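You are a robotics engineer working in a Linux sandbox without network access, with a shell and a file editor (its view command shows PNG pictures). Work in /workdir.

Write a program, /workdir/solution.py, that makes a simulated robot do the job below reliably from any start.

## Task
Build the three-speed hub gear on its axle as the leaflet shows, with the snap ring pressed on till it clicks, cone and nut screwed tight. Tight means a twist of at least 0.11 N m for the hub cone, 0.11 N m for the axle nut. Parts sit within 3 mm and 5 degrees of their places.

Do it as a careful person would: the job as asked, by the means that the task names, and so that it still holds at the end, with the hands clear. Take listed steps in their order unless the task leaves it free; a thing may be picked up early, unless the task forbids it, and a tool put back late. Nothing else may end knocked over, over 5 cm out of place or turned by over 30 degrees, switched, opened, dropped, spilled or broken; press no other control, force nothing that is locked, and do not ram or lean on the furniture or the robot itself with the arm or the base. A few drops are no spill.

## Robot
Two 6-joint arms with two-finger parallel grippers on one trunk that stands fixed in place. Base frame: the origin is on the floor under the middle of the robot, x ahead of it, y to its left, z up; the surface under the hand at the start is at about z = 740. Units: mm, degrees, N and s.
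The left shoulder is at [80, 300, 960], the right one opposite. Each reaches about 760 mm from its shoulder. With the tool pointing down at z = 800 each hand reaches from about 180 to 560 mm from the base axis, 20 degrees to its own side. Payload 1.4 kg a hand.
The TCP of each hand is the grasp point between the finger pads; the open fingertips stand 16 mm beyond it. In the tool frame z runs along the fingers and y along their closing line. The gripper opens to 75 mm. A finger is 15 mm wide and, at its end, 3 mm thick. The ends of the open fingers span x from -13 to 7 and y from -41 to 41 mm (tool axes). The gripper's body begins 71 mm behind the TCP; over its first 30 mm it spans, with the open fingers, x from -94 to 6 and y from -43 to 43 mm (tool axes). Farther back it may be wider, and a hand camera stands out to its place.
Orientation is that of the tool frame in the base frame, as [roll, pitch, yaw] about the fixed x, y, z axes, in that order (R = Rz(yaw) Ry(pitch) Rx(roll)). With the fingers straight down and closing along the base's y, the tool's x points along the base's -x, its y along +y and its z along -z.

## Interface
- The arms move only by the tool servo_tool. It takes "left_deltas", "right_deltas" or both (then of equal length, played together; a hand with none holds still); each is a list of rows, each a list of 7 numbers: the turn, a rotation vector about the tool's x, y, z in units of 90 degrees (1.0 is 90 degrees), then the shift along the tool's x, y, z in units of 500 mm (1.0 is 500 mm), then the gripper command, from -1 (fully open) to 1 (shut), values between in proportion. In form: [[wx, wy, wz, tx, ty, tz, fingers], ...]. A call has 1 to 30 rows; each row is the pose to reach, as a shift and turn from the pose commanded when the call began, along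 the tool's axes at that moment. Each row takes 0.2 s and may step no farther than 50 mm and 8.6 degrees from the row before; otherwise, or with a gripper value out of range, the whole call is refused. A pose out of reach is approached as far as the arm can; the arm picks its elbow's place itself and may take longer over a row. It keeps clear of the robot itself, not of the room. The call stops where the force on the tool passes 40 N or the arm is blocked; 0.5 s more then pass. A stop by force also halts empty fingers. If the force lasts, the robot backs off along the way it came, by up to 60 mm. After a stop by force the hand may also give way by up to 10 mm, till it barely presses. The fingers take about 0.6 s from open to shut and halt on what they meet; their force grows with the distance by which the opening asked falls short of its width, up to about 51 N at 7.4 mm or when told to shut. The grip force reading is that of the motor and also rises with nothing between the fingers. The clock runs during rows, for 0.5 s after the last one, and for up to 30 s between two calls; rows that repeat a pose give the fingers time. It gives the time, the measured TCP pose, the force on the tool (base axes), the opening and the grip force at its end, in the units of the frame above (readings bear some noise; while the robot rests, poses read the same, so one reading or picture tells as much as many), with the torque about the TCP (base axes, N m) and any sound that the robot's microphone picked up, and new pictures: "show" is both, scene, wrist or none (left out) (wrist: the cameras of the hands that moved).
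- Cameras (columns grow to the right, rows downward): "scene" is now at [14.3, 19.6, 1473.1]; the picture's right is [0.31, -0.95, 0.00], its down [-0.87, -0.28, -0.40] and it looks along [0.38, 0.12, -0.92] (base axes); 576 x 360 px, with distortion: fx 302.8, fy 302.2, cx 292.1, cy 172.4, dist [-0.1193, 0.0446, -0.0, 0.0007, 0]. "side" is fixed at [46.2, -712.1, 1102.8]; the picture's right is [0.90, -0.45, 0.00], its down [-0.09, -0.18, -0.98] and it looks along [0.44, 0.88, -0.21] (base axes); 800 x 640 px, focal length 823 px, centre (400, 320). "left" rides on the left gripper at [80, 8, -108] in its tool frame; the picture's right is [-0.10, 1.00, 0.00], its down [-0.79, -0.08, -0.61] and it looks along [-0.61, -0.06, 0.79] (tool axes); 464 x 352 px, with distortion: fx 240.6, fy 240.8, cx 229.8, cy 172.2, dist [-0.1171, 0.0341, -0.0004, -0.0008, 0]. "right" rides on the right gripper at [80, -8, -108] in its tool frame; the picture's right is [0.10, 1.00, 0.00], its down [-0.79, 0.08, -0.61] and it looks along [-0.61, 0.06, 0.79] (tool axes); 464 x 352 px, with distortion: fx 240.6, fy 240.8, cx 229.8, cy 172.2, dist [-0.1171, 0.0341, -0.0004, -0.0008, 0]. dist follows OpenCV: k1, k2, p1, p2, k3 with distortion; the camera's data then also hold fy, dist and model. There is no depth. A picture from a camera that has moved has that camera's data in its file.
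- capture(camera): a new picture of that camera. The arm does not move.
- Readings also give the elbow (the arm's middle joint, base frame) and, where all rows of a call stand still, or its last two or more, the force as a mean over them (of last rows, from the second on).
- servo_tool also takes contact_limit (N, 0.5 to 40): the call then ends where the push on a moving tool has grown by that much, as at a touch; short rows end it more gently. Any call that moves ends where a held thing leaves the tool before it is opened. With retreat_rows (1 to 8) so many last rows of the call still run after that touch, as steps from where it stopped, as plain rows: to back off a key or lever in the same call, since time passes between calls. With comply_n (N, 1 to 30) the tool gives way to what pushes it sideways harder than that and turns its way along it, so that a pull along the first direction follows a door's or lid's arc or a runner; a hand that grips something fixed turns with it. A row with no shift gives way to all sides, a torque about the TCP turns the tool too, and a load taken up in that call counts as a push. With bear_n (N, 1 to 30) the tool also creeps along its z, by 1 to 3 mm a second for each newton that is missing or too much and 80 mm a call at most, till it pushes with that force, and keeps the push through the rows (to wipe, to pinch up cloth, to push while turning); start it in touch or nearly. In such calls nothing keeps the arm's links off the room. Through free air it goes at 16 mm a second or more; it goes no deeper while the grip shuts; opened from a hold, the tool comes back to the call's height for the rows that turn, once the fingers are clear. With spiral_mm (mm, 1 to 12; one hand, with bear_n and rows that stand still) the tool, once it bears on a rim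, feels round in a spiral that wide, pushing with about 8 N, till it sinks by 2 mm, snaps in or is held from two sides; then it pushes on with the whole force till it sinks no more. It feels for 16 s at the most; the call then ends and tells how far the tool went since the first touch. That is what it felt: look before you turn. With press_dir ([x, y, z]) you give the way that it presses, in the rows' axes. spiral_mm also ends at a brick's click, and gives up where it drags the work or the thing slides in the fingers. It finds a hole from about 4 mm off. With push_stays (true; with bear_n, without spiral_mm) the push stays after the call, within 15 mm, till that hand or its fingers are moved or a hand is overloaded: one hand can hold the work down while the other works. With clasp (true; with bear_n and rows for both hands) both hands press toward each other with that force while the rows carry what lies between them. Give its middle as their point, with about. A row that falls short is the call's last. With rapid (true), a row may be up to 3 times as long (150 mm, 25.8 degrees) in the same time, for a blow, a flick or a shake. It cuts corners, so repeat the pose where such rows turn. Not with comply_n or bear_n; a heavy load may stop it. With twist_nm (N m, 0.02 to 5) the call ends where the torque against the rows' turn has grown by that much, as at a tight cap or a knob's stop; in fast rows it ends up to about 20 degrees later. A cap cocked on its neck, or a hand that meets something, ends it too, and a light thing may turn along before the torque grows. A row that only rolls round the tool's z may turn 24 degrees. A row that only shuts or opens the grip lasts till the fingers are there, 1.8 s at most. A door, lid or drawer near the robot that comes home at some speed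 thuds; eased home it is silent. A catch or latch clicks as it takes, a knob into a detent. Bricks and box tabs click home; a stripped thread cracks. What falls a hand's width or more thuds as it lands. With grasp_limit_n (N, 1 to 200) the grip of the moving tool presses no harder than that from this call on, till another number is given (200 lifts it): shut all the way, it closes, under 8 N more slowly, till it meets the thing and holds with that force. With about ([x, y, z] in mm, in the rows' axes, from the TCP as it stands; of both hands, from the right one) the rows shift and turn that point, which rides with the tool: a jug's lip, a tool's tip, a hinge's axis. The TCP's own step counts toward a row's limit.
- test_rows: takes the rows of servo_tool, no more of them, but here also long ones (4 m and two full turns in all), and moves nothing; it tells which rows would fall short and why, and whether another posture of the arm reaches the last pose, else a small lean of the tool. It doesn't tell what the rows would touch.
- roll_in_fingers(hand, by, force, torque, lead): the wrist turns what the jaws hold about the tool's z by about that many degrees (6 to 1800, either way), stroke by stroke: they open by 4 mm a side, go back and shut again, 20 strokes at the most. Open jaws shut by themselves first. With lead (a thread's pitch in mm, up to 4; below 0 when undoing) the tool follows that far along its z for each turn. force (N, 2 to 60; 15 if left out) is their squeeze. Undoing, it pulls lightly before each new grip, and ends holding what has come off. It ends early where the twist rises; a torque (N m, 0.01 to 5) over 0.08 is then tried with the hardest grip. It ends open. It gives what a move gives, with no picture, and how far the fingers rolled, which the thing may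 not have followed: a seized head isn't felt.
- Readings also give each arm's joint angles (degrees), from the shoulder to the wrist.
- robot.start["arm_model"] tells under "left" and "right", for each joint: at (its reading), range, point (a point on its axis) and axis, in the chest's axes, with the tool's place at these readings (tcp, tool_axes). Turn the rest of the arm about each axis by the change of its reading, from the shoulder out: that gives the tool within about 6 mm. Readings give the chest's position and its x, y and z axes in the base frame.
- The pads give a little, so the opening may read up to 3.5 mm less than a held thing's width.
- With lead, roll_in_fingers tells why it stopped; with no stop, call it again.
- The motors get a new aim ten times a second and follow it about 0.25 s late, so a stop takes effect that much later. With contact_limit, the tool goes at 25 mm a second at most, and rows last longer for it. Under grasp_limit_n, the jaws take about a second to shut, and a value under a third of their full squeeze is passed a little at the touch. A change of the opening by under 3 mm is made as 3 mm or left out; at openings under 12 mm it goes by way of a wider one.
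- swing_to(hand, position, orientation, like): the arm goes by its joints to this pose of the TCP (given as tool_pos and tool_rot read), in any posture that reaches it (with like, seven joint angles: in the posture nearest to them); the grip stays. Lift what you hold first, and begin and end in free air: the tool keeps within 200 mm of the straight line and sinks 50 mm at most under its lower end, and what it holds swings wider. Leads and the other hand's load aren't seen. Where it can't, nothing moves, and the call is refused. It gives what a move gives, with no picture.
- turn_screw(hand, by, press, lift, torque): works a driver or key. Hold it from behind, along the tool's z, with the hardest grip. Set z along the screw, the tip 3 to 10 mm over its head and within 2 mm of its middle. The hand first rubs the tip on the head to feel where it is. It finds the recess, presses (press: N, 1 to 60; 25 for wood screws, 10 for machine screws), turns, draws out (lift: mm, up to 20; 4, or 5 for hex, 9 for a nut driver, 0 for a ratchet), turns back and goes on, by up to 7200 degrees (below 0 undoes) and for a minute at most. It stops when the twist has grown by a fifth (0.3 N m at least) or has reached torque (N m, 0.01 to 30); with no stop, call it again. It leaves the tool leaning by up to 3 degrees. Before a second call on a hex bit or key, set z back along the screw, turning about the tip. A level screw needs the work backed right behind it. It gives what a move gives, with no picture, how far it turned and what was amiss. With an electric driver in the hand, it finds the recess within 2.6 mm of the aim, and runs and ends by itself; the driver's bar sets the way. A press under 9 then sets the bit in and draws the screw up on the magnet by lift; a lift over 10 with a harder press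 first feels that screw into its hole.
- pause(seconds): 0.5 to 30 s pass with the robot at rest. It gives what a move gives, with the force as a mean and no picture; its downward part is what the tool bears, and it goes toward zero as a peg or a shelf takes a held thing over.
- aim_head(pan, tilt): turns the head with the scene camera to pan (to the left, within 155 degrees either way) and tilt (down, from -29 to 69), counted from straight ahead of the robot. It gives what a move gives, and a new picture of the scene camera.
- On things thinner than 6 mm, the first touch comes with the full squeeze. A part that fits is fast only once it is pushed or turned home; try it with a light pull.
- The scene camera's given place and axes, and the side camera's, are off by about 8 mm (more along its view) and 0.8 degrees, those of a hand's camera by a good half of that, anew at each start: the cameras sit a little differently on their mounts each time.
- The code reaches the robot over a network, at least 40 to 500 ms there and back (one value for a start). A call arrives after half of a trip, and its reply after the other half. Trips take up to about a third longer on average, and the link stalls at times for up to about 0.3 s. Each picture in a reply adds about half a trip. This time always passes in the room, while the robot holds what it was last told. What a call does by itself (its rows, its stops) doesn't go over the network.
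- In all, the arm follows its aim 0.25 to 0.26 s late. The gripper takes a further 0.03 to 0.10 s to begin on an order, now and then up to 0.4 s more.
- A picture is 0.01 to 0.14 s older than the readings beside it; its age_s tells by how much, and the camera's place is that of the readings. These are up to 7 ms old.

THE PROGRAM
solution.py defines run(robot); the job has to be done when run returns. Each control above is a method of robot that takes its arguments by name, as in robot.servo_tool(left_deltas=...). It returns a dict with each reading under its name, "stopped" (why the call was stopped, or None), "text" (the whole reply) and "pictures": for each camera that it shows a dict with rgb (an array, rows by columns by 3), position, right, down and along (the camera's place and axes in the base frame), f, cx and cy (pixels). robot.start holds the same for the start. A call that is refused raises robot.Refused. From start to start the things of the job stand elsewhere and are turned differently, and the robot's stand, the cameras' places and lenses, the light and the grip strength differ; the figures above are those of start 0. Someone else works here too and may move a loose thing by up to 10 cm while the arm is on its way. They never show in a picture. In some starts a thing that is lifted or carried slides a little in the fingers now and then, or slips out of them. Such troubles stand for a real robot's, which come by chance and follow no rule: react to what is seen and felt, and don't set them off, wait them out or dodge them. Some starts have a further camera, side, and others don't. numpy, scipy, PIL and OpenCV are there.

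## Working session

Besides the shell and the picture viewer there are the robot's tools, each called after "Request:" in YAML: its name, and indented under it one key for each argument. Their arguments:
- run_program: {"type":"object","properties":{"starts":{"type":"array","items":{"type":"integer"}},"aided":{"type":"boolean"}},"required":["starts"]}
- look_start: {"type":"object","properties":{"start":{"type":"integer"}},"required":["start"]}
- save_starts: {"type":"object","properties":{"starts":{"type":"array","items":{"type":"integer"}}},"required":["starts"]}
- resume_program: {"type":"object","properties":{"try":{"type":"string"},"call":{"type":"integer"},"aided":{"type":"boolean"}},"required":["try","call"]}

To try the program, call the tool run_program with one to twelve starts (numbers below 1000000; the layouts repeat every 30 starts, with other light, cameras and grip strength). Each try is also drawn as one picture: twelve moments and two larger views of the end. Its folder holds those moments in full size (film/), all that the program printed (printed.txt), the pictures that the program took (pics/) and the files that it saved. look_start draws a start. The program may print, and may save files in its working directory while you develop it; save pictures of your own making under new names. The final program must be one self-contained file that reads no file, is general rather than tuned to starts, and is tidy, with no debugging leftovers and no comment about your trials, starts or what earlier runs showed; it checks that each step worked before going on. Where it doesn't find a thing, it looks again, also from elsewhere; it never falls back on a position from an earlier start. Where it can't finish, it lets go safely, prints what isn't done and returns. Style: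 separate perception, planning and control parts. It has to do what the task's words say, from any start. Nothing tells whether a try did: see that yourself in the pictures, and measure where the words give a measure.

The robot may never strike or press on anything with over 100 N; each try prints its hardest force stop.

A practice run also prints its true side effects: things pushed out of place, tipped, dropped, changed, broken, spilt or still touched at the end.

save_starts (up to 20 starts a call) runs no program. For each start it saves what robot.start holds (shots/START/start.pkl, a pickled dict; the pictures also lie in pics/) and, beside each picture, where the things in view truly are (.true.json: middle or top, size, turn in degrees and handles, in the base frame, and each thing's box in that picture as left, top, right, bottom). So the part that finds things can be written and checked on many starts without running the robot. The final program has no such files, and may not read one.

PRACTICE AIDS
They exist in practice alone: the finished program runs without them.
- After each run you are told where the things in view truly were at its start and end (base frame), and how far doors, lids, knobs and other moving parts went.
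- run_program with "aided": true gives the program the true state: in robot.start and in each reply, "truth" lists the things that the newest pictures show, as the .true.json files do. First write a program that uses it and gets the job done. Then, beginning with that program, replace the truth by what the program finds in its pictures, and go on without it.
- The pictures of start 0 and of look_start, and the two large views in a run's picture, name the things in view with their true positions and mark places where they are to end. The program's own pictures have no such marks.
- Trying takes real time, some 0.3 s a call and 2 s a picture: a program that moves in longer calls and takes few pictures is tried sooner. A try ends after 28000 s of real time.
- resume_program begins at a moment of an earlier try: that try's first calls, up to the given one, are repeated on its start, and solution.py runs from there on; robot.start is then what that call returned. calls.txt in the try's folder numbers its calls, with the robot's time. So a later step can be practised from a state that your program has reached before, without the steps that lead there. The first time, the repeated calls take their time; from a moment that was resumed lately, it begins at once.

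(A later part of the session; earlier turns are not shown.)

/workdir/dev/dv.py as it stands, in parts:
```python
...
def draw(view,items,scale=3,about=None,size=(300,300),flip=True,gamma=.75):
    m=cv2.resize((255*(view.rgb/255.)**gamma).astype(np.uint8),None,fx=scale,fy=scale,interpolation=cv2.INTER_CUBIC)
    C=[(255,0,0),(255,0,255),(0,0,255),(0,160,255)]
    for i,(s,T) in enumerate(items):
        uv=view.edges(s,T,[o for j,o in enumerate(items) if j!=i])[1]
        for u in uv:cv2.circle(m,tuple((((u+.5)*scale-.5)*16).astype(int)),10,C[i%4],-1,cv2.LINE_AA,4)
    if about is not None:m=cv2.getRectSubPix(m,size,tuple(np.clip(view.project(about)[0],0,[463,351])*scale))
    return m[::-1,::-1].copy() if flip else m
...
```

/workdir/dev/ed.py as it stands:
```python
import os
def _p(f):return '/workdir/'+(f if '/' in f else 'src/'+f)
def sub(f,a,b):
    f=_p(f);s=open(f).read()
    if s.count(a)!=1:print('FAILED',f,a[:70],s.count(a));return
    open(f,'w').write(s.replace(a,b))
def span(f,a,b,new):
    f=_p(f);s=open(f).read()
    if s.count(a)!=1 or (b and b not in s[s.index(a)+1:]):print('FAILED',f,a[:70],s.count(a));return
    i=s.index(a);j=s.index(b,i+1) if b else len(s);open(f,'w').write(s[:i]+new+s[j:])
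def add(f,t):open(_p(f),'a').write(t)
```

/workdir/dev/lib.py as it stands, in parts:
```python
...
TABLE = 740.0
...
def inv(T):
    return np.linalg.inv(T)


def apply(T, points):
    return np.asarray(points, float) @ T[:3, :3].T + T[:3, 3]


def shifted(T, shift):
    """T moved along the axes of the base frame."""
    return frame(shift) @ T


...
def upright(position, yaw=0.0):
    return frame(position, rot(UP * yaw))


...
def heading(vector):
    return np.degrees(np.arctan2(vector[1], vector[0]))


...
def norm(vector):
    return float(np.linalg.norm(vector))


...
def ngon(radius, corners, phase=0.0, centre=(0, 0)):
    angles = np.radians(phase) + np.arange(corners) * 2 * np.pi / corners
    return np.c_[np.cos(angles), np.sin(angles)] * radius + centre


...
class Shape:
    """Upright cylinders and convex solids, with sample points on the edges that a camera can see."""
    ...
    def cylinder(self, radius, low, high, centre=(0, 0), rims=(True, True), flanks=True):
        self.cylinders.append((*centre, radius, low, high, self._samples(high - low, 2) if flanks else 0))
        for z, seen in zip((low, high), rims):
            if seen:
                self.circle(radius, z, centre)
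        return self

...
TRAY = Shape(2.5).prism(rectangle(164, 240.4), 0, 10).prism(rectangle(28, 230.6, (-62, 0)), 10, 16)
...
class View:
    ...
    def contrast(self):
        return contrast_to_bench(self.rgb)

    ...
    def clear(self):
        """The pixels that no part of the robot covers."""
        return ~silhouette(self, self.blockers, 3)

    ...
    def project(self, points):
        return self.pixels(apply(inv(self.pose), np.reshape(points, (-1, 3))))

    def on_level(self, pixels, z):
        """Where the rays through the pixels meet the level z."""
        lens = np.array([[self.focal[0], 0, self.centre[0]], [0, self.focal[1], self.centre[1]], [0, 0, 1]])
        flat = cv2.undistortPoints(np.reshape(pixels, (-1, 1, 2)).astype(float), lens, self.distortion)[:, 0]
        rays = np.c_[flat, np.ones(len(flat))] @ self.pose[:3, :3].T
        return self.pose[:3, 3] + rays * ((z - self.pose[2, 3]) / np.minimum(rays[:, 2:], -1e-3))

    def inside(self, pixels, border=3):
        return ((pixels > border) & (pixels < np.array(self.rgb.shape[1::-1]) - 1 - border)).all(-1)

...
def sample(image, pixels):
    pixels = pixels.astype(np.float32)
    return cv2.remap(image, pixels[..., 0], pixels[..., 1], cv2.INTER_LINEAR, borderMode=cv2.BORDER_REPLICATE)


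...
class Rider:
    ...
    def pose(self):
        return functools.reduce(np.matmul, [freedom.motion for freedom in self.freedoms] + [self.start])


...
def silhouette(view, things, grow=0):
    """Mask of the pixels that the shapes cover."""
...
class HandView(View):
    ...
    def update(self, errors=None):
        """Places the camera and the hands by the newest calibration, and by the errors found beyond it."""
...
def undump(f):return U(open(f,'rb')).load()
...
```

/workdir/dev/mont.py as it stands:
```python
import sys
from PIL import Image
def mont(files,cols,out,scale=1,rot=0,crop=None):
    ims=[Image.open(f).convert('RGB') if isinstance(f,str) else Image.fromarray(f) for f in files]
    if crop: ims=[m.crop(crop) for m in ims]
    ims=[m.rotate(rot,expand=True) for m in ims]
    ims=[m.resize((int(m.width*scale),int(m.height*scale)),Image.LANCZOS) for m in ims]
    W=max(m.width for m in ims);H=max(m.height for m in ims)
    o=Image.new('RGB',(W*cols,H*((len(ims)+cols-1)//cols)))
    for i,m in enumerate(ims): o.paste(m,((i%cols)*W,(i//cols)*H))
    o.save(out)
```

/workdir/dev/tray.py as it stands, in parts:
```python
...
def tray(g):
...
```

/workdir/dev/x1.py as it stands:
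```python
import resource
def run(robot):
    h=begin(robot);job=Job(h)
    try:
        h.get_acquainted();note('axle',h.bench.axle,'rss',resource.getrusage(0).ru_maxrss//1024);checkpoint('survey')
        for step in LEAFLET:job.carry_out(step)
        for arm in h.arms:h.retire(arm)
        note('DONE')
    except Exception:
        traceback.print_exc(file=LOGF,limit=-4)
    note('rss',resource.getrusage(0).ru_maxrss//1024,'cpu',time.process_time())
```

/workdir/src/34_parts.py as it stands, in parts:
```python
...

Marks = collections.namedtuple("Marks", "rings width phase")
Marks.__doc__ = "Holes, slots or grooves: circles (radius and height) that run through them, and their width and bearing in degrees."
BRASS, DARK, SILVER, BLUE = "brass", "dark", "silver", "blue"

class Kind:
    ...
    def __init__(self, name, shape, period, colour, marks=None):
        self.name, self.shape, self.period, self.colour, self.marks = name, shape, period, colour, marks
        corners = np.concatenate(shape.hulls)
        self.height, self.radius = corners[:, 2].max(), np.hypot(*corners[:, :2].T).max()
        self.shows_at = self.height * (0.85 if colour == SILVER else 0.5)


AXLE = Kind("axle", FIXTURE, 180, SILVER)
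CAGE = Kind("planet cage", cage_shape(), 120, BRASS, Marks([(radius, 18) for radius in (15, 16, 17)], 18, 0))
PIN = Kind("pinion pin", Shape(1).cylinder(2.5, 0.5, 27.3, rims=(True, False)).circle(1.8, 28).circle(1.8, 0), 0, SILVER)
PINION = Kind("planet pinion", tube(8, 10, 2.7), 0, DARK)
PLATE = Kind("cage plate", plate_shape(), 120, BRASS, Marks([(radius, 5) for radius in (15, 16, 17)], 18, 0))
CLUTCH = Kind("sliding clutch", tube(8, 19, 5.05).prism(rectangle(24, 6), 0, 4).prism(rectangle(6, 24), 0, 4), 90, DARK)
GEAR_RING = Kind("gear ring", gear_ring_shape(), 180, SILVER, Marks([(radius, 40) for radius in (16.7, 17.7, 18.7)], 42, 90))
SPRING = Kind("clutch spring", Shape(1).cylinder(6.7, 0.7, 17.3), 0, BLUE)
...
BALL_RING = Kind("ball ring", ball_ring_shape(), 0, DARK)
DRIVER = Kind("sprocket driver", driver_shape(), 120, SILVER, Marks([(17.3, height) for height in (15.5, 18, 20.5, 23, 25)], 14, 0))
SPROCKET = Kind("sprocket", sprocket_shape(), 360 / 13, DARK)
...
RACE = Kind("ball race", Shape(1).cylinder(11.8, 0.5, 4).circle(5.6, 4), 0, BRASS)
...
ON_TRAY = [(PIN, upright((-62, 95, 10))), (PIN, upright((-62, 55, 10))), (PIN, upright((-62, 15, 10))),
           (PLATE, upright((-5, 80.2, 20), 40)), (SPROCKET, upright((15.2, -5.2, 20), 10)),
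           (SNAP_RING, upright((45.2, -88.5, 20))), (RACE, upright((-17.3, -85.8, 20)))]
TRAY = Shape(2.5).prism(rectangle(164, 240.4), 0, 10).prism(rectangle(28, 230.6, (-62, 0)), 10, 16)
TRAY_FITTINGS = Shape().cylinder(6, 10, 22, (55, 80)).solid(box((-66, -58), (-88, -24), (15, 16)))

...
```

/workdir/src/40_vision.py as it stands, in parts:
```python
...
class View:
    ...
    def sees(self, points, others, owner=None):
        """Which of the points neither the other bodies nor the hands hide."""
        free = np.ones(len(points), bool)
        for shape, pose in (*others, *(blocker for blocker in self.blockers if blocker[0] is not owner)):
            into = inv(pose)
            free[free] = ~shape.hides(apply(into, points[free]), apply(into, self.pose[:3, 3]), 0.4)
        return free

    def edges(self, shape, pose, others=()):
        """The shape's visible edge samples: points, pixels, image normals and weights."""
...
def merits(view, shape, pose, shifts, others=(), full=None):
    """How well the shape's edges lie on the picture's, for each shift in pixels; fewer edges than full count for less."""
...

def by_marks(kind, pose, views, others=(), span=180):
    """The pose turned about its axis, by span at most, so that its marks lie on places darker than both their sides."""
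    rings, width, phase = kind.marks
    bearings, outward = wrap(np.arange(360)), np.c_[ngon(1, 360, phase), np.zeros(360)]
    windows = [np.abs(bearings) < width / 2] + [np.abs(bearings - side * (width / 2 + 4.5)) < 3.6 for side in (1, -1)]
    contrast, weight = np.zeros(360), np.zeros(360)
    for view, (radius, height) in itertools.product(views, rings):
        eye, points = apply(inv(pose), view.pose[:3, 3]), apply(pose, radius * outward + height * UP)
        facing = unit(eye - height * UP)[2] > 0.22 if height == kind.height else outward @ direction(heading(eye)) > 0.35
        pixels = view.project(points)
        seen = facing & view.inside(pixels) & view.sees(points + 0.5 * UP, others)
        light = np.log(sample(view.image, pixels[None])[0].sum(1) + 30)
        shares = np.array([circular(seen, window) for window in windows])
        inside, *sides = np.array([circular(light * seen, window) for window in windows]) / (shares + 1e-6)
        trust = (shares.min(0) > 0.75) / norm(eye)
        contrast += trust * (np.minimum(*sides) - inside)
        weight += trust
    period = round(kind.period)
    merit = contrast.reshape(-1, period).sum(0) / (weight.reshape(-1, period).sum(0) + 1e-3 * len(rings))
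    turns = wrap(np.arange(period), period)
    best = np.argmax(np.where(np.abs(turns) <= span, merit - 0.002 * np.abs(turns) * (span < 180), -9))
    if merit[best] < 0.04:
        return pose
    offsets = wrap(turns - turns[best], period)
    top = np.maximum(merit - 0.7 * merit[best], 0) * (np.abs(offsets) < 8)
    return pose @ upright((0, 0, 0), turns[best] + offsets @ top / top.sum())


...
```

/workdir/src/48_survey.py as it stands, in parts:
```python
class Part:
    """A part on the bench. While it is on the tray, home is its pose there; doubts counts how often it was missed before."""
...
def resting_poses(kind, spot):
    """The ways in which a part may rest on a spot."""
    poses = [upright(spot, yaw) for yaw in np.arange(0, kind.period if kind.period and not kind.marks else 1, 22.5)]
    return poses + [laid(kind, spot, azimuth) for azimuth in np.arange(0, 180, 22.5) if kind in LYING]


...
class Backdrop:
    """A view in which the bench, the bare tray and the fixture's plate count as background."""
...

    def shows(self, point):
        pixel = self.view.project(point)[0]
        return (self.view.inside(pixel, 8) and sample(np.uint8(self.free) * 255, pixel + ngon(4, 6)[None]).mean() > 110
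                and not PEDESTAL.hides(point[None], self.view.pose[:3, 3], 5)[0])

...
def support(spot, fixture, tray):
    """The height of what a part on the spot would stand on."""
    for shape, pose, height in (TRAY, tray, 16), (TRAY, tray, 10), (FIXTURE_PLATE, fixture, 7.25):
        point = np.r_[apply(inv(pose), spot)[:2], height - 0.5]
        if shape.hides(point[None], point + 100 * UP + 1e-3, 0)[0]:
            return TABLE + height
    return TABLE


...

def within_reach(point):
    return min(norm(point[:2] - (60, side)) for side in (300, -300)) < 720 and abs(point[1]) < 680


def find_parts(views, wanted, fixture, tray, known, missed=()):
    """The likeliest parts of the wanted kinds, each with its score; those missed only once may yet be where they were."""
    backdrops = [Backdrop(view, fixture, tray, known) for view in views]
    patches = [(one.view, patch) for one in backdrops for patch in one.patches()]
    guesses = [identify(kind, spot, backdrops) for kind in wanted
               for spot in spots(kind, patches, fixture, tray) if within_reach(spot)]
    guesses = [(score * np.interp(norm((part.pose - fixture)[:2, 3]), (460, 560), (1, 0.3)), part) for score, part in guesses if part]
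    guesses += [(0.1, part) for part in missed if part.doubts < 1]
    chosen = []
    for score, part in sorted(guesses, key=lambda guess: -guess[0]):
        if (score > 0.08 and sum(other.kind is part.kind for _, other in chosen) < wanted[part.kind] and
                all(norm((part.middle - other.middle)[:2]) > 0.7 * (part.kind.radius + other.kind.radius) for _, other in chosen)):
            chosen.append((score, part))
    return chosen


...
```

```bash
cd /workdir; nproc; free -g | head -2; ls runs/057_start49/*.pkl | grep -v -E "/(n|g)[0-9]+" | xargs -n1 basename | tr '\n' ' '; cat > /tmp/a.py <<'E'
from dv import *
d='../runs/057_start49/'
views,close,cal=undump(d+'survey.pkl')
S=[undump(d+f'sweep{n}.pkl') for n in (2316,2629,2709,2789)]
calls,h=undump(d+'cp_setback2546.pkl')
b=h.bench
print([ (p.kind.name) for p in b.on_tray+b.loose])
for s in S: print(np.abs(np.array([v.pose[:3,3] for v in s])-np.array([v.pose[:3,3] for v in views])).max())
c=apply(b.tray,(-17.3,-85.8,15))
idx=sorted([i for i,v in enumerate(views) if v.inside(v.project(c)[0],20) and v.clear[tuple(v.project(c)[0].astype(int)[::-1])]],key=lambda i:norm(views[i].pose[:3,3]-c))[:4]
ims=[]
for s in views,S[2]:
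    for i in idx: ims.append(draw(s[i],[],3,c,(400,400)))
mont(ims,4,'../pics/a.png')
E
cd dev; rm -f ../pics/a.png; OMP_NUM_THREADS=1 PYTHONPATH=.:$PYTHONPATH python /tmp/a.py
```

```text
2
               total        used        free      shared  buff/cache   available
Mem:               3           0           3           0           0           3
cp_built1.pkl cp_built10.pkl cp_built11.pkl cp_built12.pkl cp_built13.pkl cp_built14.pkl cp_built15.pkl cp_built16.pkl cp_built17.pkl cp_built2.pkl cp_built3.pkl cp_built4.pkl cp_built5.pkl cp_built6.pkl cp_built7.pkl cp_built8.pkl cp_built9.pkl cp_over1.pkl cp_over10.pkl cp_over11.pkl cp_over12.pkl cp_over13.pkl cp_over14.pkl cp_over15.pkl cp_over16.pkl cp_over17.pkl cp_over2.pkl cp_over3.pkl cp_over4.pkl cp_over5.pkl cp_over6.pkl cp_over7.pkl cp_over8.pkl cp_over9.pkl cp_recovered1087.pkl cp_recovered1277.pkl cp_recovered1455.pkl cp_recovered1649.pkl cp_recovered2218.pkl cp_recovered2316.pkl cp_recovered245.pkl cp_recovered2629.pkl cp_recovered2709.pkl cp_recovered2789.pkl cp_recovered2869.pkl cp_recovered2949.pkl cp_recovered3029.pkl cp_recovered3109.pkl cp_recovered912.pkl cp_setback1072.pkl cp_setback1276.pkl cp_setback1437.pkl cp_setback162.pkl cp_setback1648.pkl cp_setback2218.pkl cp_setback2231.pkl cp_setback2546.pkl cp_setback2629.pkl cp_setback2709.pkl cp_setback2789.pkl cp_setback2869.pkl cp_setback2949.pkl cp_setback3029.pkl cp_setback3109.pkl cp_setback911.pkl cp_survey.pkl survey.pkl sweep2316.pkl sweep245.pkl sweep2629.pkl sweep2709.pkl sweep2789.pkl sweep2869.pkl sweep2949.pkl sweep3029.pkl sweep3109.pkl ['axle nut', 'hub cone']
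46.34630842797179
4.299550258714476
72.58291577015342
47.037822078163686
```

View /workdir/pics/a.png

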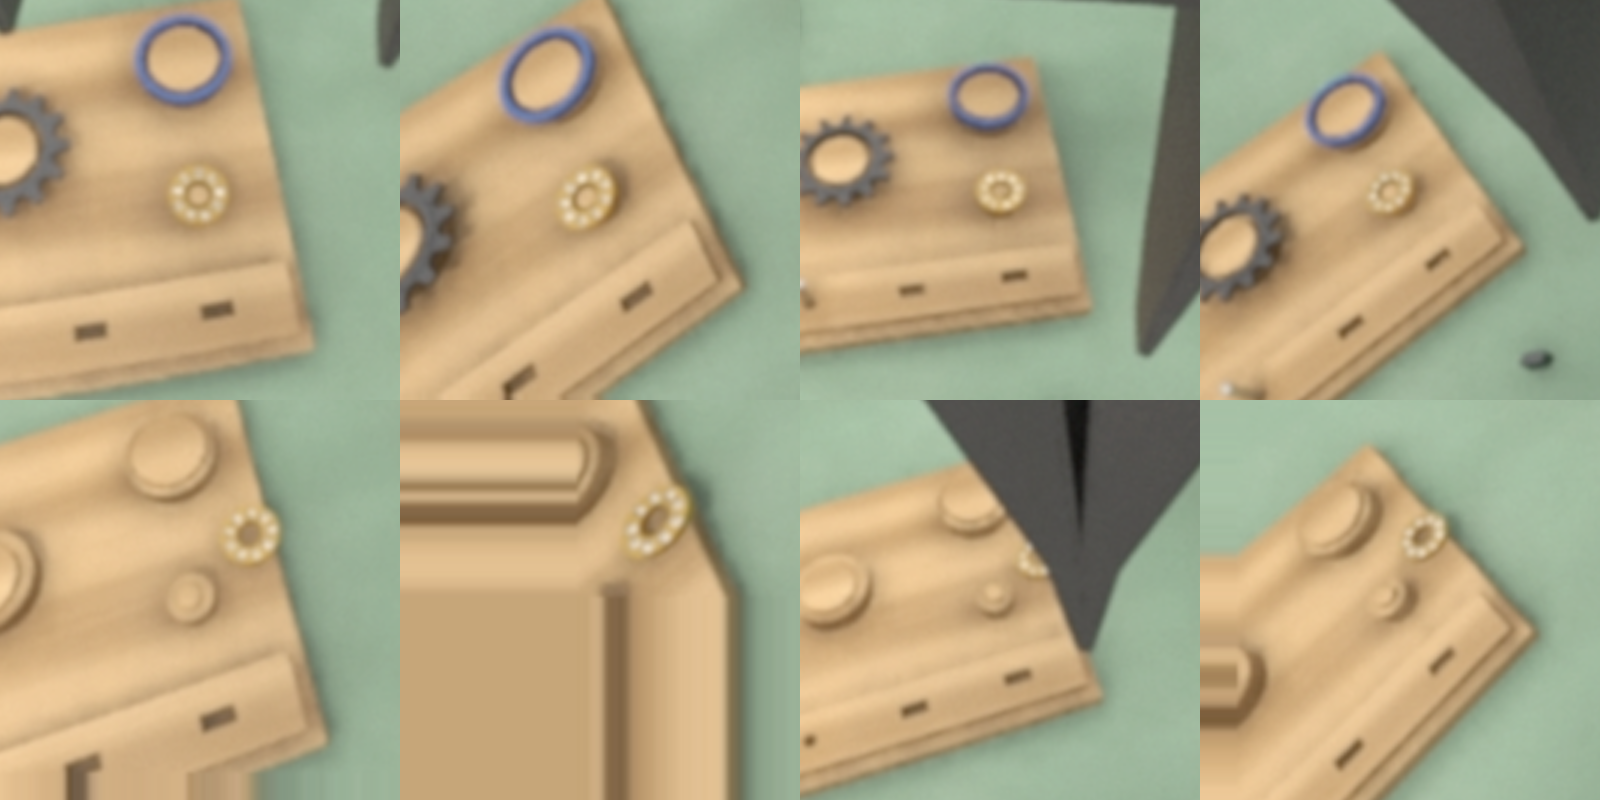

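```bash
cd /workdir; cat > /tmp/a.py <<'E'
from dv import *
ims=[]
for r in (39,41,43,44,46,49,51,53):
    d=f'../runs/057_start{r}/'
    views,close,cal=undump(d+'survey.pkl');tray=cal.places[TRAY]
    if r==49:views=undump(d+'sweep2629.pkl')
    c=apply(tray,(-17.3,-65.8,15))
    idx=sorted([i for i,v in enumerate(views) if v.inside(v.project(c)[0],50) and v.clear[tuple(v.project(c)[0].astype(int)[::-1])]],key=lambda i:norm(views[i].pose[:3,3]-c))[:1]
    for i in idx:
        v=views[i];cover=silhouette(v,[(TRAY,tray)],1)&v.clear
        usual=np.median(v.contrast[cover],axis=0);dd=v.contrast-usual
        ims.append(draw(v,[],2,c,(260,260)))
        rgb=v.rgb
        v.rgb=np.uint8(np.clip(128+np.dstack([dd[...,0],dd[...,1],dd[...,1]-dd[...,0]])*400,0,255));ims.append(draw(v,[],2,c,(260,260),gamma=1))
        s=np.hypot(dd[...,0]/.12,dd[...,1]/.16)
        v.rgb=np.uint8(np.clip(np.dstack([s]*3)*200,0,255));ims.append(draw(v,[],2,c,(260,260),gamma=1))
mont(ims,6,'../pics/a.png')
E
cd dev; rm -f ../pics/a.png; OMP_NUM_THREADS=1 PYTHONPATH=.:$PYTHONPATH python /tmp/a.py
```

```text
(no output)
```

View /workdir/pics/a.png

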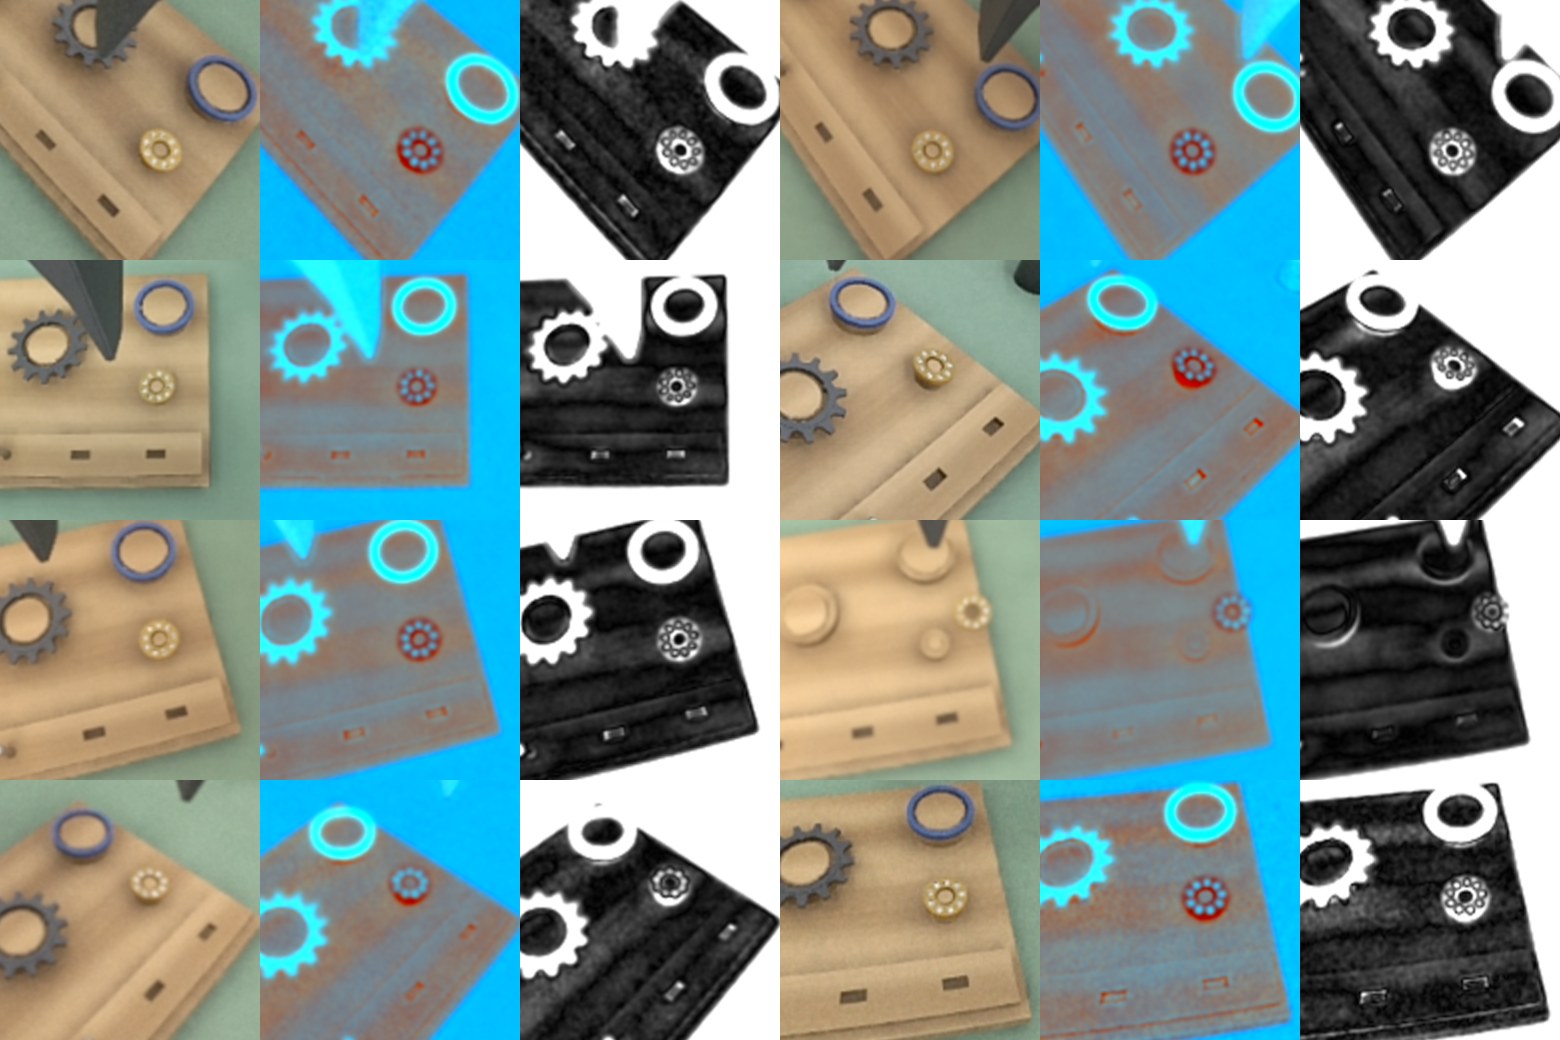

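```bash
cd /workdir; cat > /tmp/a.py <<'E'
from dv import *
ims=[]
for r in (39,43,44,49,51,53):
    d=f'../runs/057_start{r}/'
    views,close,cal=undump(d+'survey.pkl');tray=cal.places[TRAY]
    if r==49:views=undump(d+'sweep2629.pkl')
    c=apply(tray,(-7.3,-35.8,15))
    idx=sorted([i for i,v in enumerate(views) if v.inside(v.project(c)[0],50) and v.clear[tuple(v.project(c)[0].astype(int)[::-1])]],key=lambda i:norm(views[i].pose[:3,3]-c))[:4:3]
    for i in idx:
        v=views[i];cover=silhouette(v,[(TRAY,tray)],1)&v.clear
        usual=np.median(v.contrast[cover],axis=0);dd=(v.contrast-usual)[...,:2]
        x=dd[cover];x=x[(np.abs(x)<(.06,.1)).all(1)];C=np.cov(x.T);w,V=np.linalg.eigh(C);print(r,np.sqrt(w)*100,V[:,0])
        ims.append(draw(v,[],1.5,c,(260,260)))
        s=-(dd[...,0]+.55*dd[...,1]);s=cv2.GaussianBlur(s,(0,0),1)
        s=np.maximum(np.abs(s)/.06,np.hypot(dd[...,0]/.25,dd[...,1]/.5))
        v.rgb=np.uint8(np.clip(np.dstack([2*s-1]*3)*255,0,255));ims.append(draw(v,[],1.5,c,(260,260),gamma=1))
mont(ims,6,'../pics/a.png')
E
cd dev; rm -f ../pics/a.png; OMP_NUM_THREADS=1 PYTHONPATH=.:$PYTHONPATH python /tmp/a.py
```

```text
39 [1.56 2.69] [-0.8  -0.59]
43 [1.53 2.92] [-0.84 -0.54]
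43 [1.8  2.87] [-0.8 -0.6]
44 [1.31 2.6 ] [-0.79 -0.62]
44 [1.4  3.11] [-0.86 -0.51]
49 [0.88 2.72] [-0.81 -0.59]
49 [1.   3.39] [-0.88 -0.47]
51 [1.53 2.67] [-0.71 -0.7 ]
51 [1.56 2.85] [-0.77 -0.64]
53 [1.44 3.24] [-0.81 -0.59]
53 [1.45 3.08] [-0.8  -0.61]
```

View /workdir/pics/a.png

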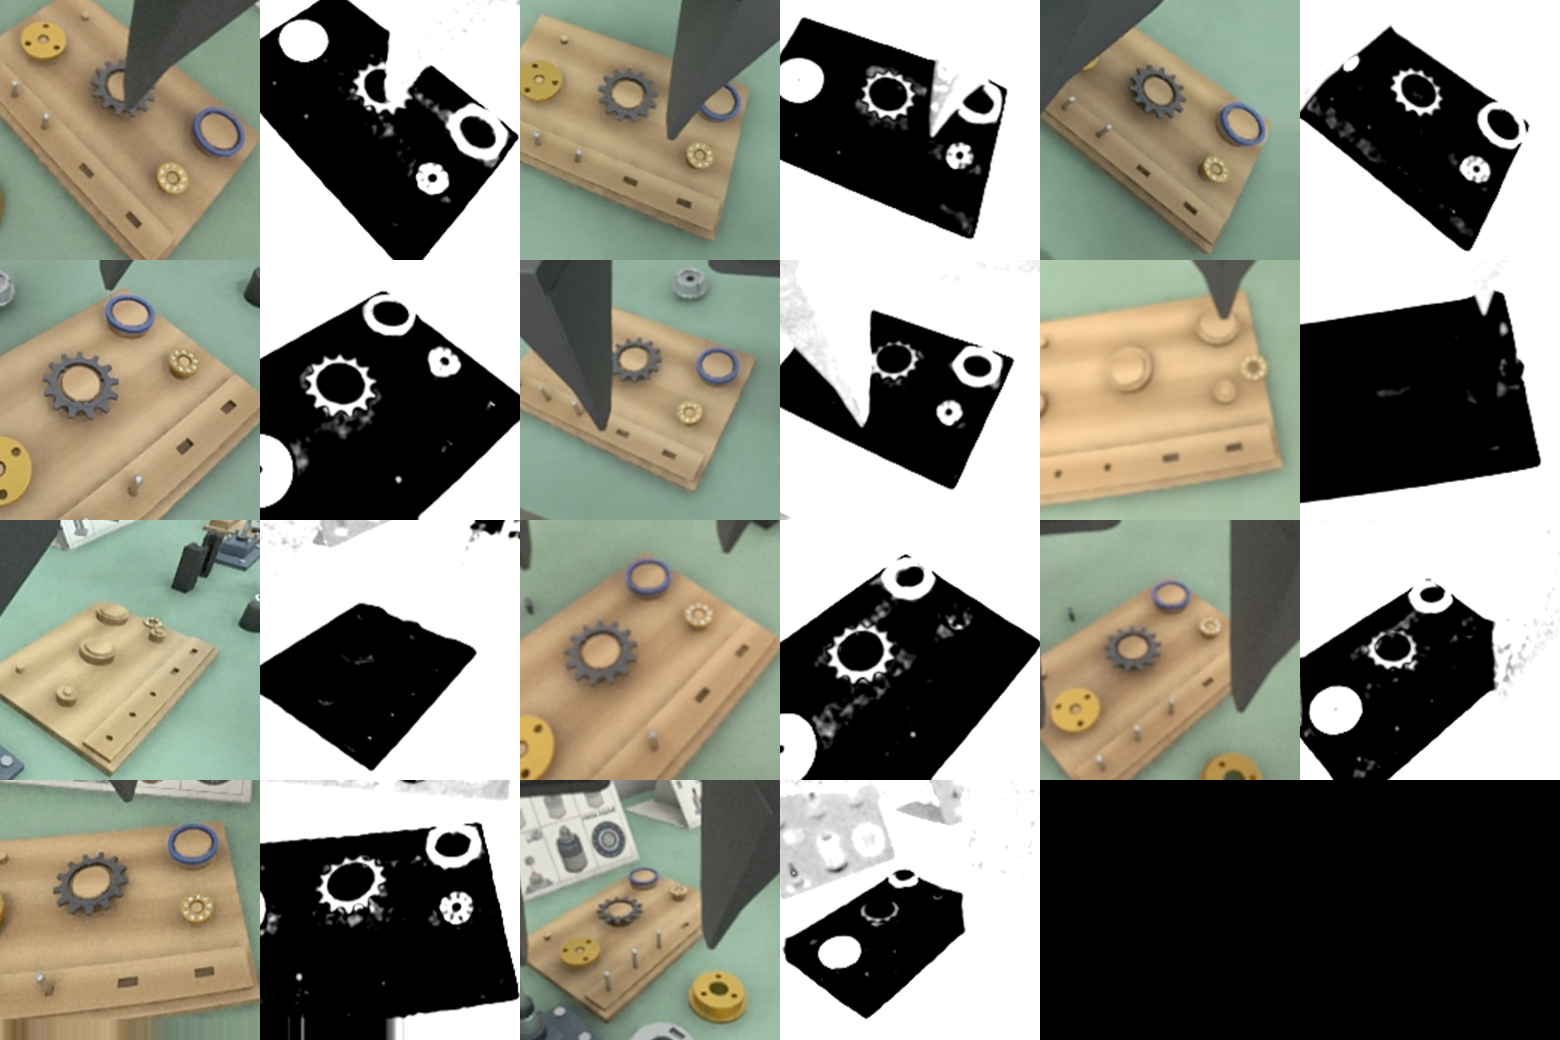

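```bash
cd /workdir; cat > /tmp/a.py <<'E'
from dv import *
ims=[]
d=f'../runs/057_start49/'
views,close,cal=undump(d+'survey.pkl');tray=cal.places[TRAY]
new=undump(d+'sweep2629.pkl')
c=apply(tray,(-7.3,-35.8,15))
def news(view,earlier):
    h,w=view.rgb.shape[:2]
    grid=np.stack(np.meshgrid(np.arange(3.5,w,8),np.arange(3.5,h,8)),-1)
    flow=earlier.project(view.on_level(grid,TABLE+10)).reshape(grid.shape)-grid
    px=cv2.resize(flow,(w,h))+np.stack(np.meshgrid(np.arange(w),np.arange(h)),-1)
    before,now=np.log(sample(earlier.image,px)+25),np.log(view.image+25)
    ok=(sample(np.uint8(earlier.clear)*255,px)>250)&earlier.inside(px)
    before=before+cv2.medianBlur(np.uint8(np.clip((now-before)*200+128,0,255)),41)/np.float32(200)-0.64
    k=np.ones((3,3))
    ch=np.maximum(now-cv2.dilate(before,k),cv2.erode(before,k)-now).max(2)
    return cv2.morphologyEx(np.clip(ch/0.04-0.5,0,1)*ok,cv2.MORPH_CLOSE,np.ones((5,5)))
idx=sorted([i for i,v in enumerate(new) if v.inside(v.project(c)[0],20) and v.clear[tuple(v.project(c)[0].astype(int)[::-1])]],key=lambda i:norm(views[i].pose[:3,3]-c))[:6]
for i in idx:
    v=new[i];print(norm(v.pose[:3,3]-views[i].pose[:3,3]))
    n=news(v,views[i].update())
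    ims.append(draw(v,[],1.5,c,(390,390)))
    v.rgb=np.uint8(np.dstack([n]*3)*255);ims.append(draw(v,[],1.5,c,(390,390),gamma=1))
mont(ims,4,'../pics/a.png')
E
cd dev; rm -f ../pics/a.png; OMP_NUM_THREADS=1 PYTHONPATH=.:$PYTHONPATH python /tmp/a.py
```

```text
1.3968137176631727
1.3547513504886273
2.3005244756224443
1.931692972771457
0.8146640778195143
2.059414695007877
```

View /workdir/pics/a.png

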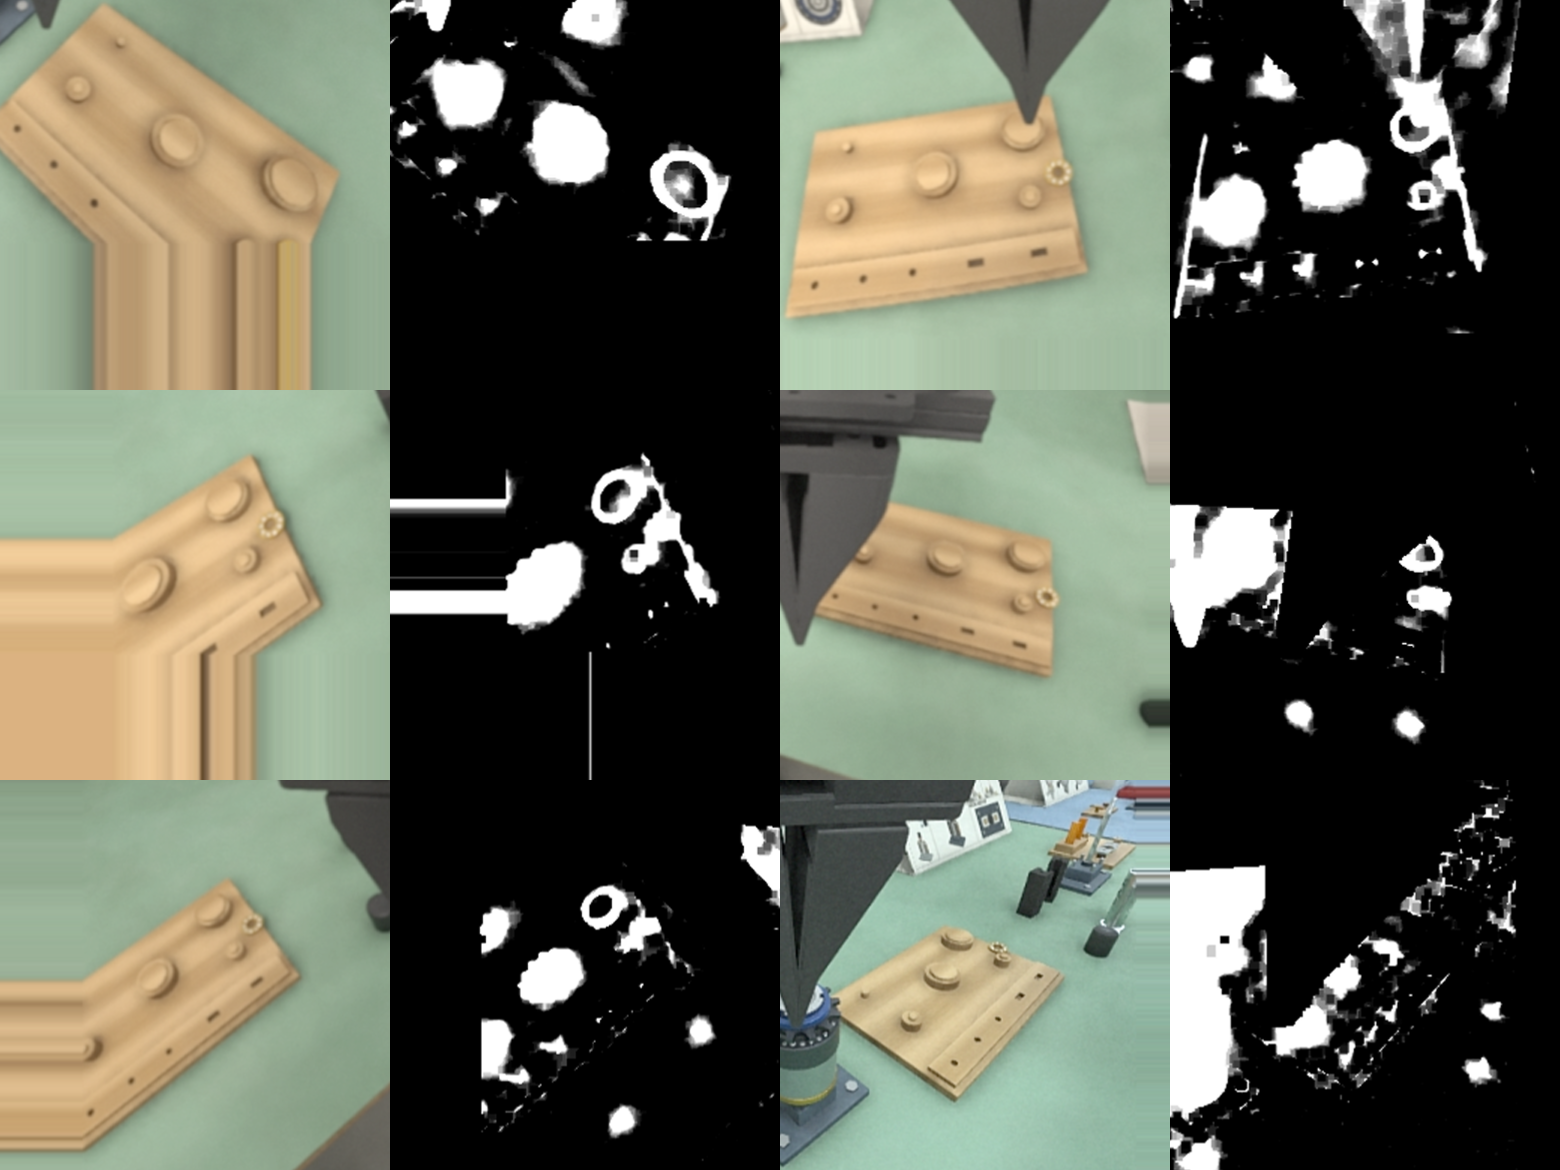

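```bash
cd /workdir; grep -n -A4 -E "^def (tilt_of|pitch_of|azimuth_of|turned|leaning|wrap|yaw_of|ngon|heading)" src/10_geometry.py | grep -v '^--' | cut -d- -f2- | head -60; sed -n 1,125p src/30_shapes.py | grep -n -A1 -E "def |class "; cat src/00_head.py; cat build.py
```

```text
57:def turned(T, vector, about):
    """T turned by a rotation vector about a point of the base frame."""
    return frame(about, rot(vector)) @ frame(-np.asarray(about, float)) @ T


72:def leaning(position, azimuth, pitch):
    """Tool pose with a level closing line, the fingers leaning out by pitch toward azimuth."""
    return frame(position, rot(UP * azimuth) @ rot((0, -pitch, 0)) @ np.diag([-1.0, 1.0, -1.0]))


77:def heading(vector):
    return np.degrees(np.arctan2(vector[1], vector[0]))


def direction(azimuth):
85:def yaw_of(T):
    return np.degrees(np.arctan2(T[1, 0] - T[0, 1], T[0, 0] + T[1, 1]))


89:def tilt_of(T):
    return np.degrees(np.arccos(np.clip(T[2, 2], -1, 1)))


93:def azimuth_of(tool):
    return heading(tool[:3, 1]) - 90


97:def pitch_of(tool):
    return np.degrees(np.arctan2(tool[:3, 2] @ direction(azimuth_of(tool)), -tool[2, 2]))


101:def wrap(angle, period=360.0):
    return (angle + period / 2) % period - period / 2


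def norm(vector):
113:def ngon(radius, corners, phase=0.0, centre=(0, 0)):
    angles = np.radians(phase) + np.arange(corners) * 2 * np.pi / corners
    return np.c_[np.cos(angles), np.sin(angles)] * radius + centre


5:class Shape:
6-    """Upright cylinders and convex solids, with sample points on the edges that a camera can see."""
--
8:    def __init__(self, spacing=1.5):
9-        self.spacing = spacing
--
15:    def _samples(self, length, least):
16-        return max(least, round(length / self.spacing))
--
18:    def _edge(self, points, tangents):
19-        self.points = np.r_[self.points, points]
--
23:    def line(self, start, end):
24-        span = np.subtract(end, start)
--
28:    def circle(self, radius, z, centre=(0, 0)):
29-        x, y = ngon(1, self._samples(2 * np.pi * radius, 10)).T
--
32:    def outline(self, corners, z):
33-        for start, end in zip(corners, np.roll(corners, -1, 0)):
--
37:    def cylinder(self, radius, low, high, centre=(0, 0), rims=(True, True), flanks=True):
38-        self.cylinders.append((*centre, radius, low, high, self._samples(high - low, 2) if flanks else 0))
--
44:    def solid(self, corners):
45-        """A convex body that hides things but has no edges of its own."""
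--
50:    def prism(self, corners, low, high):
51-        self.solid([(*corner, z) for corner in corners for z in (low, high)])
--
56:    def join(self, other, pose):
57-        """Adds another shape that stands upright at the pose."""
--
65:    def edges(self, eye):
66-        """Points and tangents of all edges, with the cylinders' flanks as seen from eye."""
--
77:    def hides(self, points, eye, grow):
78-        """Which of the points the shape, grown by so much, hides from eye."""
--
96:    def hulls(self):
97-        """The corners of each convex body."""
--
103:    def cloud(self):
104-        """Points all over the surface."""
--
117:class Outline(Shape):
118-    """A shape of which only the edges against the background count."""
--
120:    def edges(self, eye):
121-        points, tangents = super().edges(eye)
"""Builds the three-speed hub gear on its axle."""

import collections
import contextlib
import functools
import itertools
import math

import cv2
import numpy as np
from scipy.linalg import block_diag
from scipy.spatial import ConvexHull, cKDTree
from scipy.spatial.transform import Rotation

#!/usr/bin/env python3
import sys,glob
s=''.join(open(f).read() for f in sorted(glob.glob('/workdir/src/*.py'))).rstrip()+'\n'
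kit='\n\n'+open('/workdir/dev/devkit.py').read()
open('/workdir/dev/lib.py','w').write(s+kit)
if sys.argv[1:]:s+=kit
for f in sys.argv[1:]: s+='\n\n'+open('/workdir/dev/'+f).read()
compile(s,'solution.py','exec')
open('/workdir/solution.py','w').write(s)
```

```bash
cd /workdir; cat > /tmp/e.py <<'E'
from ed import *
# models
sub('34_parts.py','''TRAY_FITTINGS = Shape()''','''for (kind, pose), radius in zip(ON_TRAY[3:], (11, 20, 19, 8)):
    TRAY.cylinder(radius, 10, 20, pose[:2, 3], rims=(False, False), flanks=False)
TRAY_FITTINGS = Shape()''')
sub('34_parts.py','''Marks = collections.namedtuple("Marks", "rings width phase")
Marks.__doc__ = "Holes, slots or grooves: circles (radius and height) that run through them, and their width and bearing in degrees."
''','''Marks = collections.namedtuple("Marks", "rings width phase period")
Marks.__doc__ = "Holes, grooves or lugs: circles (radius and height) that run through them, and their width, bearing and spacing in degrees."
LUGS = Marks([(16.6, 4), (17.1, 4)], 10, 0, 120)
''')
sub('34_parts.py','''Marks([(radius, 18) for radius in (15, 16, 17)], 18, 0)''','''Marks([(radius, 18) for radius in (15, 16, 17)], 18, 0, 120)''')
sub('34_parts.py','''Marks([(radius, 5) for radius in (15, 16, 17)], 18, 0)''','''Marks([(radius, 5) for radius in (15, 16, 17)], 18, 0, 120)''')
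sub('34_parts.py','''(16.7, 17.7, 18.7)], 42, 90)''','''(16.7, 17.7, 18.7)], 42, 90, 180)''')
sub('34_parts.py','''(15.5, 18, 20.5, 23, 25)], 14, 0)''','''(15.5, 18, 20.5, 23, 25)], 14, 0, 120)''')
sub('34_parts.py','''        self.shows_at =''','''        self.flat = self.height < 6
        self.shows_at =''')
sub('47_finding.py' if False else '40_vision.py','''def by_marks(kind, pose, views, others=(), span=180):''','''def by_marks(kind, pose, views, others=(), span=180, marks=None):''')
sub('40_vision.py','''    rings, width, phase = kind.marks
''','''    rings, width, phase, period = marks or kind.marks
''')
sub('40_vision.py','''    period = round(kind.period)
''','')
sub('40_vision.py','''if height == kind.height else''','''if height > kind.height - 1.5 else''')
# survey
sub('48_survey.py','''    poses = [upright(spot, yaw) for yaw in np.arange(0, kind.period if kind.period and not kind.marks else 1, 22.5)]
''','''    poses = [upright(spot, yaw) for yaw in np.arange(0, kind.period if kind.period and not kind.marks else 1, 7 if kind.flat else 22.5)]
''')
sub('48_survey.py','''    for shape, pose, height in (TRAY, tray, 16),''','''    for shape, pose, height in (TRAY, tray, 20), (TRAY, tray, 16),''')
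sub('48_survey.py','''def within_reach(point):''','''def scour(kind, backdrops, tray, known):
    """The part on the tray whose edges show best, with its score: for those that take on the wood's colour."""
    best, steps = (0.0, None), np.arange(-13.1, 14, 1.75)
    offsets = np.array(list(itertools.product(steps, steps, [0]))) @ tray[:3, :3].T
    others, pedestals = [(TRAY, tray), *known], cKDTree([apply(tray, pose[:3, 3])[:2] for one, pose in ON_TRAY if one.flat])
    for x, y in itertools.product(range(-62, 80, 28), range(-112, 113, 28)):
        spot = apply(tray, (x, y, 16 if x < -48 else 10))
        backdrops = sorted(backdrops, key=lambda one: norm(one.view.pose[:3, 3] - spot))
        near = list(itertools.islice((one.view for one in backdrops if one.sees(spot)), 4))
        free = pedestals.query((spot + offsets)[:, :2])[0] > 8 + kind.radius / 2
        for pose in resting_poses(kind, spot)[kind is PIN:] * (len(near) > 1):
            full = 0.3 * len(kind.shape.edges(np.array([200, 0, 200]))[0])
            merit = free * sum(merits(view, kind.shape, pose, view.project(spot + offsets) - view.project(spot), others, full) for view in near)
            best = max(best, (merit.max() / (len(near) + 0.5), Part(kind, shifted(pose, offsets[merit.argmax()]))), key=lambda one: one[0])
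    return best


def within_reach(point):''')
sub('48_survey.py','''    def shows(self, point):
        pixel = self.view.project(point)[0]
        return (self.view.inside(pixel, 8) and sample(np.uint8(self.free) * 255, pixel + ngon(4, 6)[None]).mean() > 110
''','''    def shows(self, point, free=None):
        pixel = self.view.project(point)[0]
        return (self.view.inside(pixel, 8) and sample(np.uint8(self.free if free is None else free) * 255, pixel + ngon(4, 6)[None]).mean() > 110
''')
sub('48_survey.py','''one.sees(spot)), 4))''','''one.shows(spot, one.view.clear)), 4))''')
E
cd dev; PYTHONPATH=. python /tmp/e.py; cd ..; ./build.py x1.py; cat > /tmp/a.py <<'E'
from dv import *
d=f'../runs/057_start49/'
calls,h=undump(d+'cp_setback2629.pkl');b=h.bench
known=[p.body for p in b.on_tray+b.loose+b.built[1:]]
for n in 2316,2629,2709,2789:
    V=undump(d+f'sweep{n}.pkl')
    B=[Backdrop(v,b.fixture,b.tray,known) for v in V]
    for k in RACE,PIN:
        t=time.time();s,p=scour(k,B,b.tray,known);print(n,k.name,round(s,2),apply(inv(b.tray),p.middle),round(heading((inv(b.tray)@p.pose)[:3,2])),round(time.time()-t,1))
E
cd dev; OMP_NUM_THREADS=1 PYTHONPATH=.:$PYTHONPATH python /tmp/a.py
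```

```text
2316 ball race 0.05 [  43.9  -102.35   12.  ] 0 1.3
2316 pinion pin 0.25 [-29.6 123.4  12.5] 0 6.7
2629 ball race 0.24 [   1.9 -111.1   12. ] 0 1.5
2629 pinion pin 0.27 [-31.35 125.15  12.5 ] 0 6.7
2709 ball race 0.24 [   1.9 -111.1   12. ] 0 1.3
2709 pinion pin 0.21 [ -40.1 -121.6   12.5] 0 6.6
2789 ball race 0.25 [   1.9 -111.1   12. ] 0 1.3
2789 pinion pin 0.25 [-33.1  125.15  12.5 ] 0 6.7
```

```bash
cd /workdir; cat > /tmp/e.py <<'E'
from ed import *
span('48_survey.py','def scour(','def within_reach(','''def scour(kind, backdrops, tray, known):
    """The part on the tray whose edges show best, with its score: for those that take on the wood's colour."""
    best, steps, others = (0.0, None), np.arange(-13.1, 14, 1.75), [(TRAY, tray), *known]
    offsets, pedestals = np.array(list(itertools.product(steps, steps, [0]))), cKDTree([pose[:2, 3] for one, pose in ON_TRAY if one.flat])
    for middle in itertools.product(range(-62, 80, 28), range(-112, 113, 28)):
        cells = offsets + (*middle, 16 if middle[0] < -48 else 10)
        from_edges = np.min([82 - np.abs(cells[:, 0]), 120 - np.abs(cells[:, 1]), np.abs(np.abs(cells[:, 0] + 62) - 14)], axis=0)
        free = (from_edges > 7 * (kind is PIN)) & (pedestals.query(cells[:, :2])[0] > 8 + kind.radius / 2)
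        cells = apply(tray, cells)
        spot = cells.mean(0)
        backdrops = sorted(backdrops, key=lambda one: norm(one.view.pose[:3, 3] - spot))
        near = list(itertools.islice((one.view for one in backdrops if one.shows(spot, one.view.clear)), 4))
        for pose in resting_poses(kind, spot)[kind is PIN:] * (len(near) > 1):
            full = 0.3 * len(kind.shape.edges(np.array([200, 0, 200]))[0])
            merit = free * sum(merits(view, kind.shape, pose, view.project(cells) - view.project(spot), others, full) for view in near)
            best = max(best, (merit.max() / (len(near) + 0.5), Part(kind, shifted(pose, cells[merit.argmax()] - spot))), key=lambda one: one[0])
    return best


''')
sub('48_survey.py','''    guesses += [(0.1, part)''','''    guesses += [scour(kind, backdrops, tray, known) for kind in (PIN, RACE) if kind in wanted]
    guesses += [(0.1, part)''')
E
cd dev; PYTHONPATH=. python /tmp/e.py; cd ..; ./build.py x1.py; cd dev; OMP_NUM_THREADS=1 PYTHONPATH=.:$PYTHONPATH python /tmp/a.py
```

```text
2316 ball race 0.05 [  43.9  -102.35   12.  ] 0 1.3
2316 pinion pin 0.16 [  28.15 -105.85   12.5 ] 112 6.6
2629 ball race 0.24 [   1.9 -111.1   12. ] 0 1.3
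2629 pinion pin 0.16 [ 28.15 -84.85  12.5 ] 90 6.6
2709 ball race 0.24 [   1.9 -111.1   12. ] 0 1.4
2709 pinion pin 0.17 [-62.85 -77.85  18.5 ] 90 6.7
2789 ball race 0.25 [   1.9 -111.1   12. ] 0 1.4
2789 pinion pin 0.17 [-62.85 -27.1   18.5 ] 90 6.8
```

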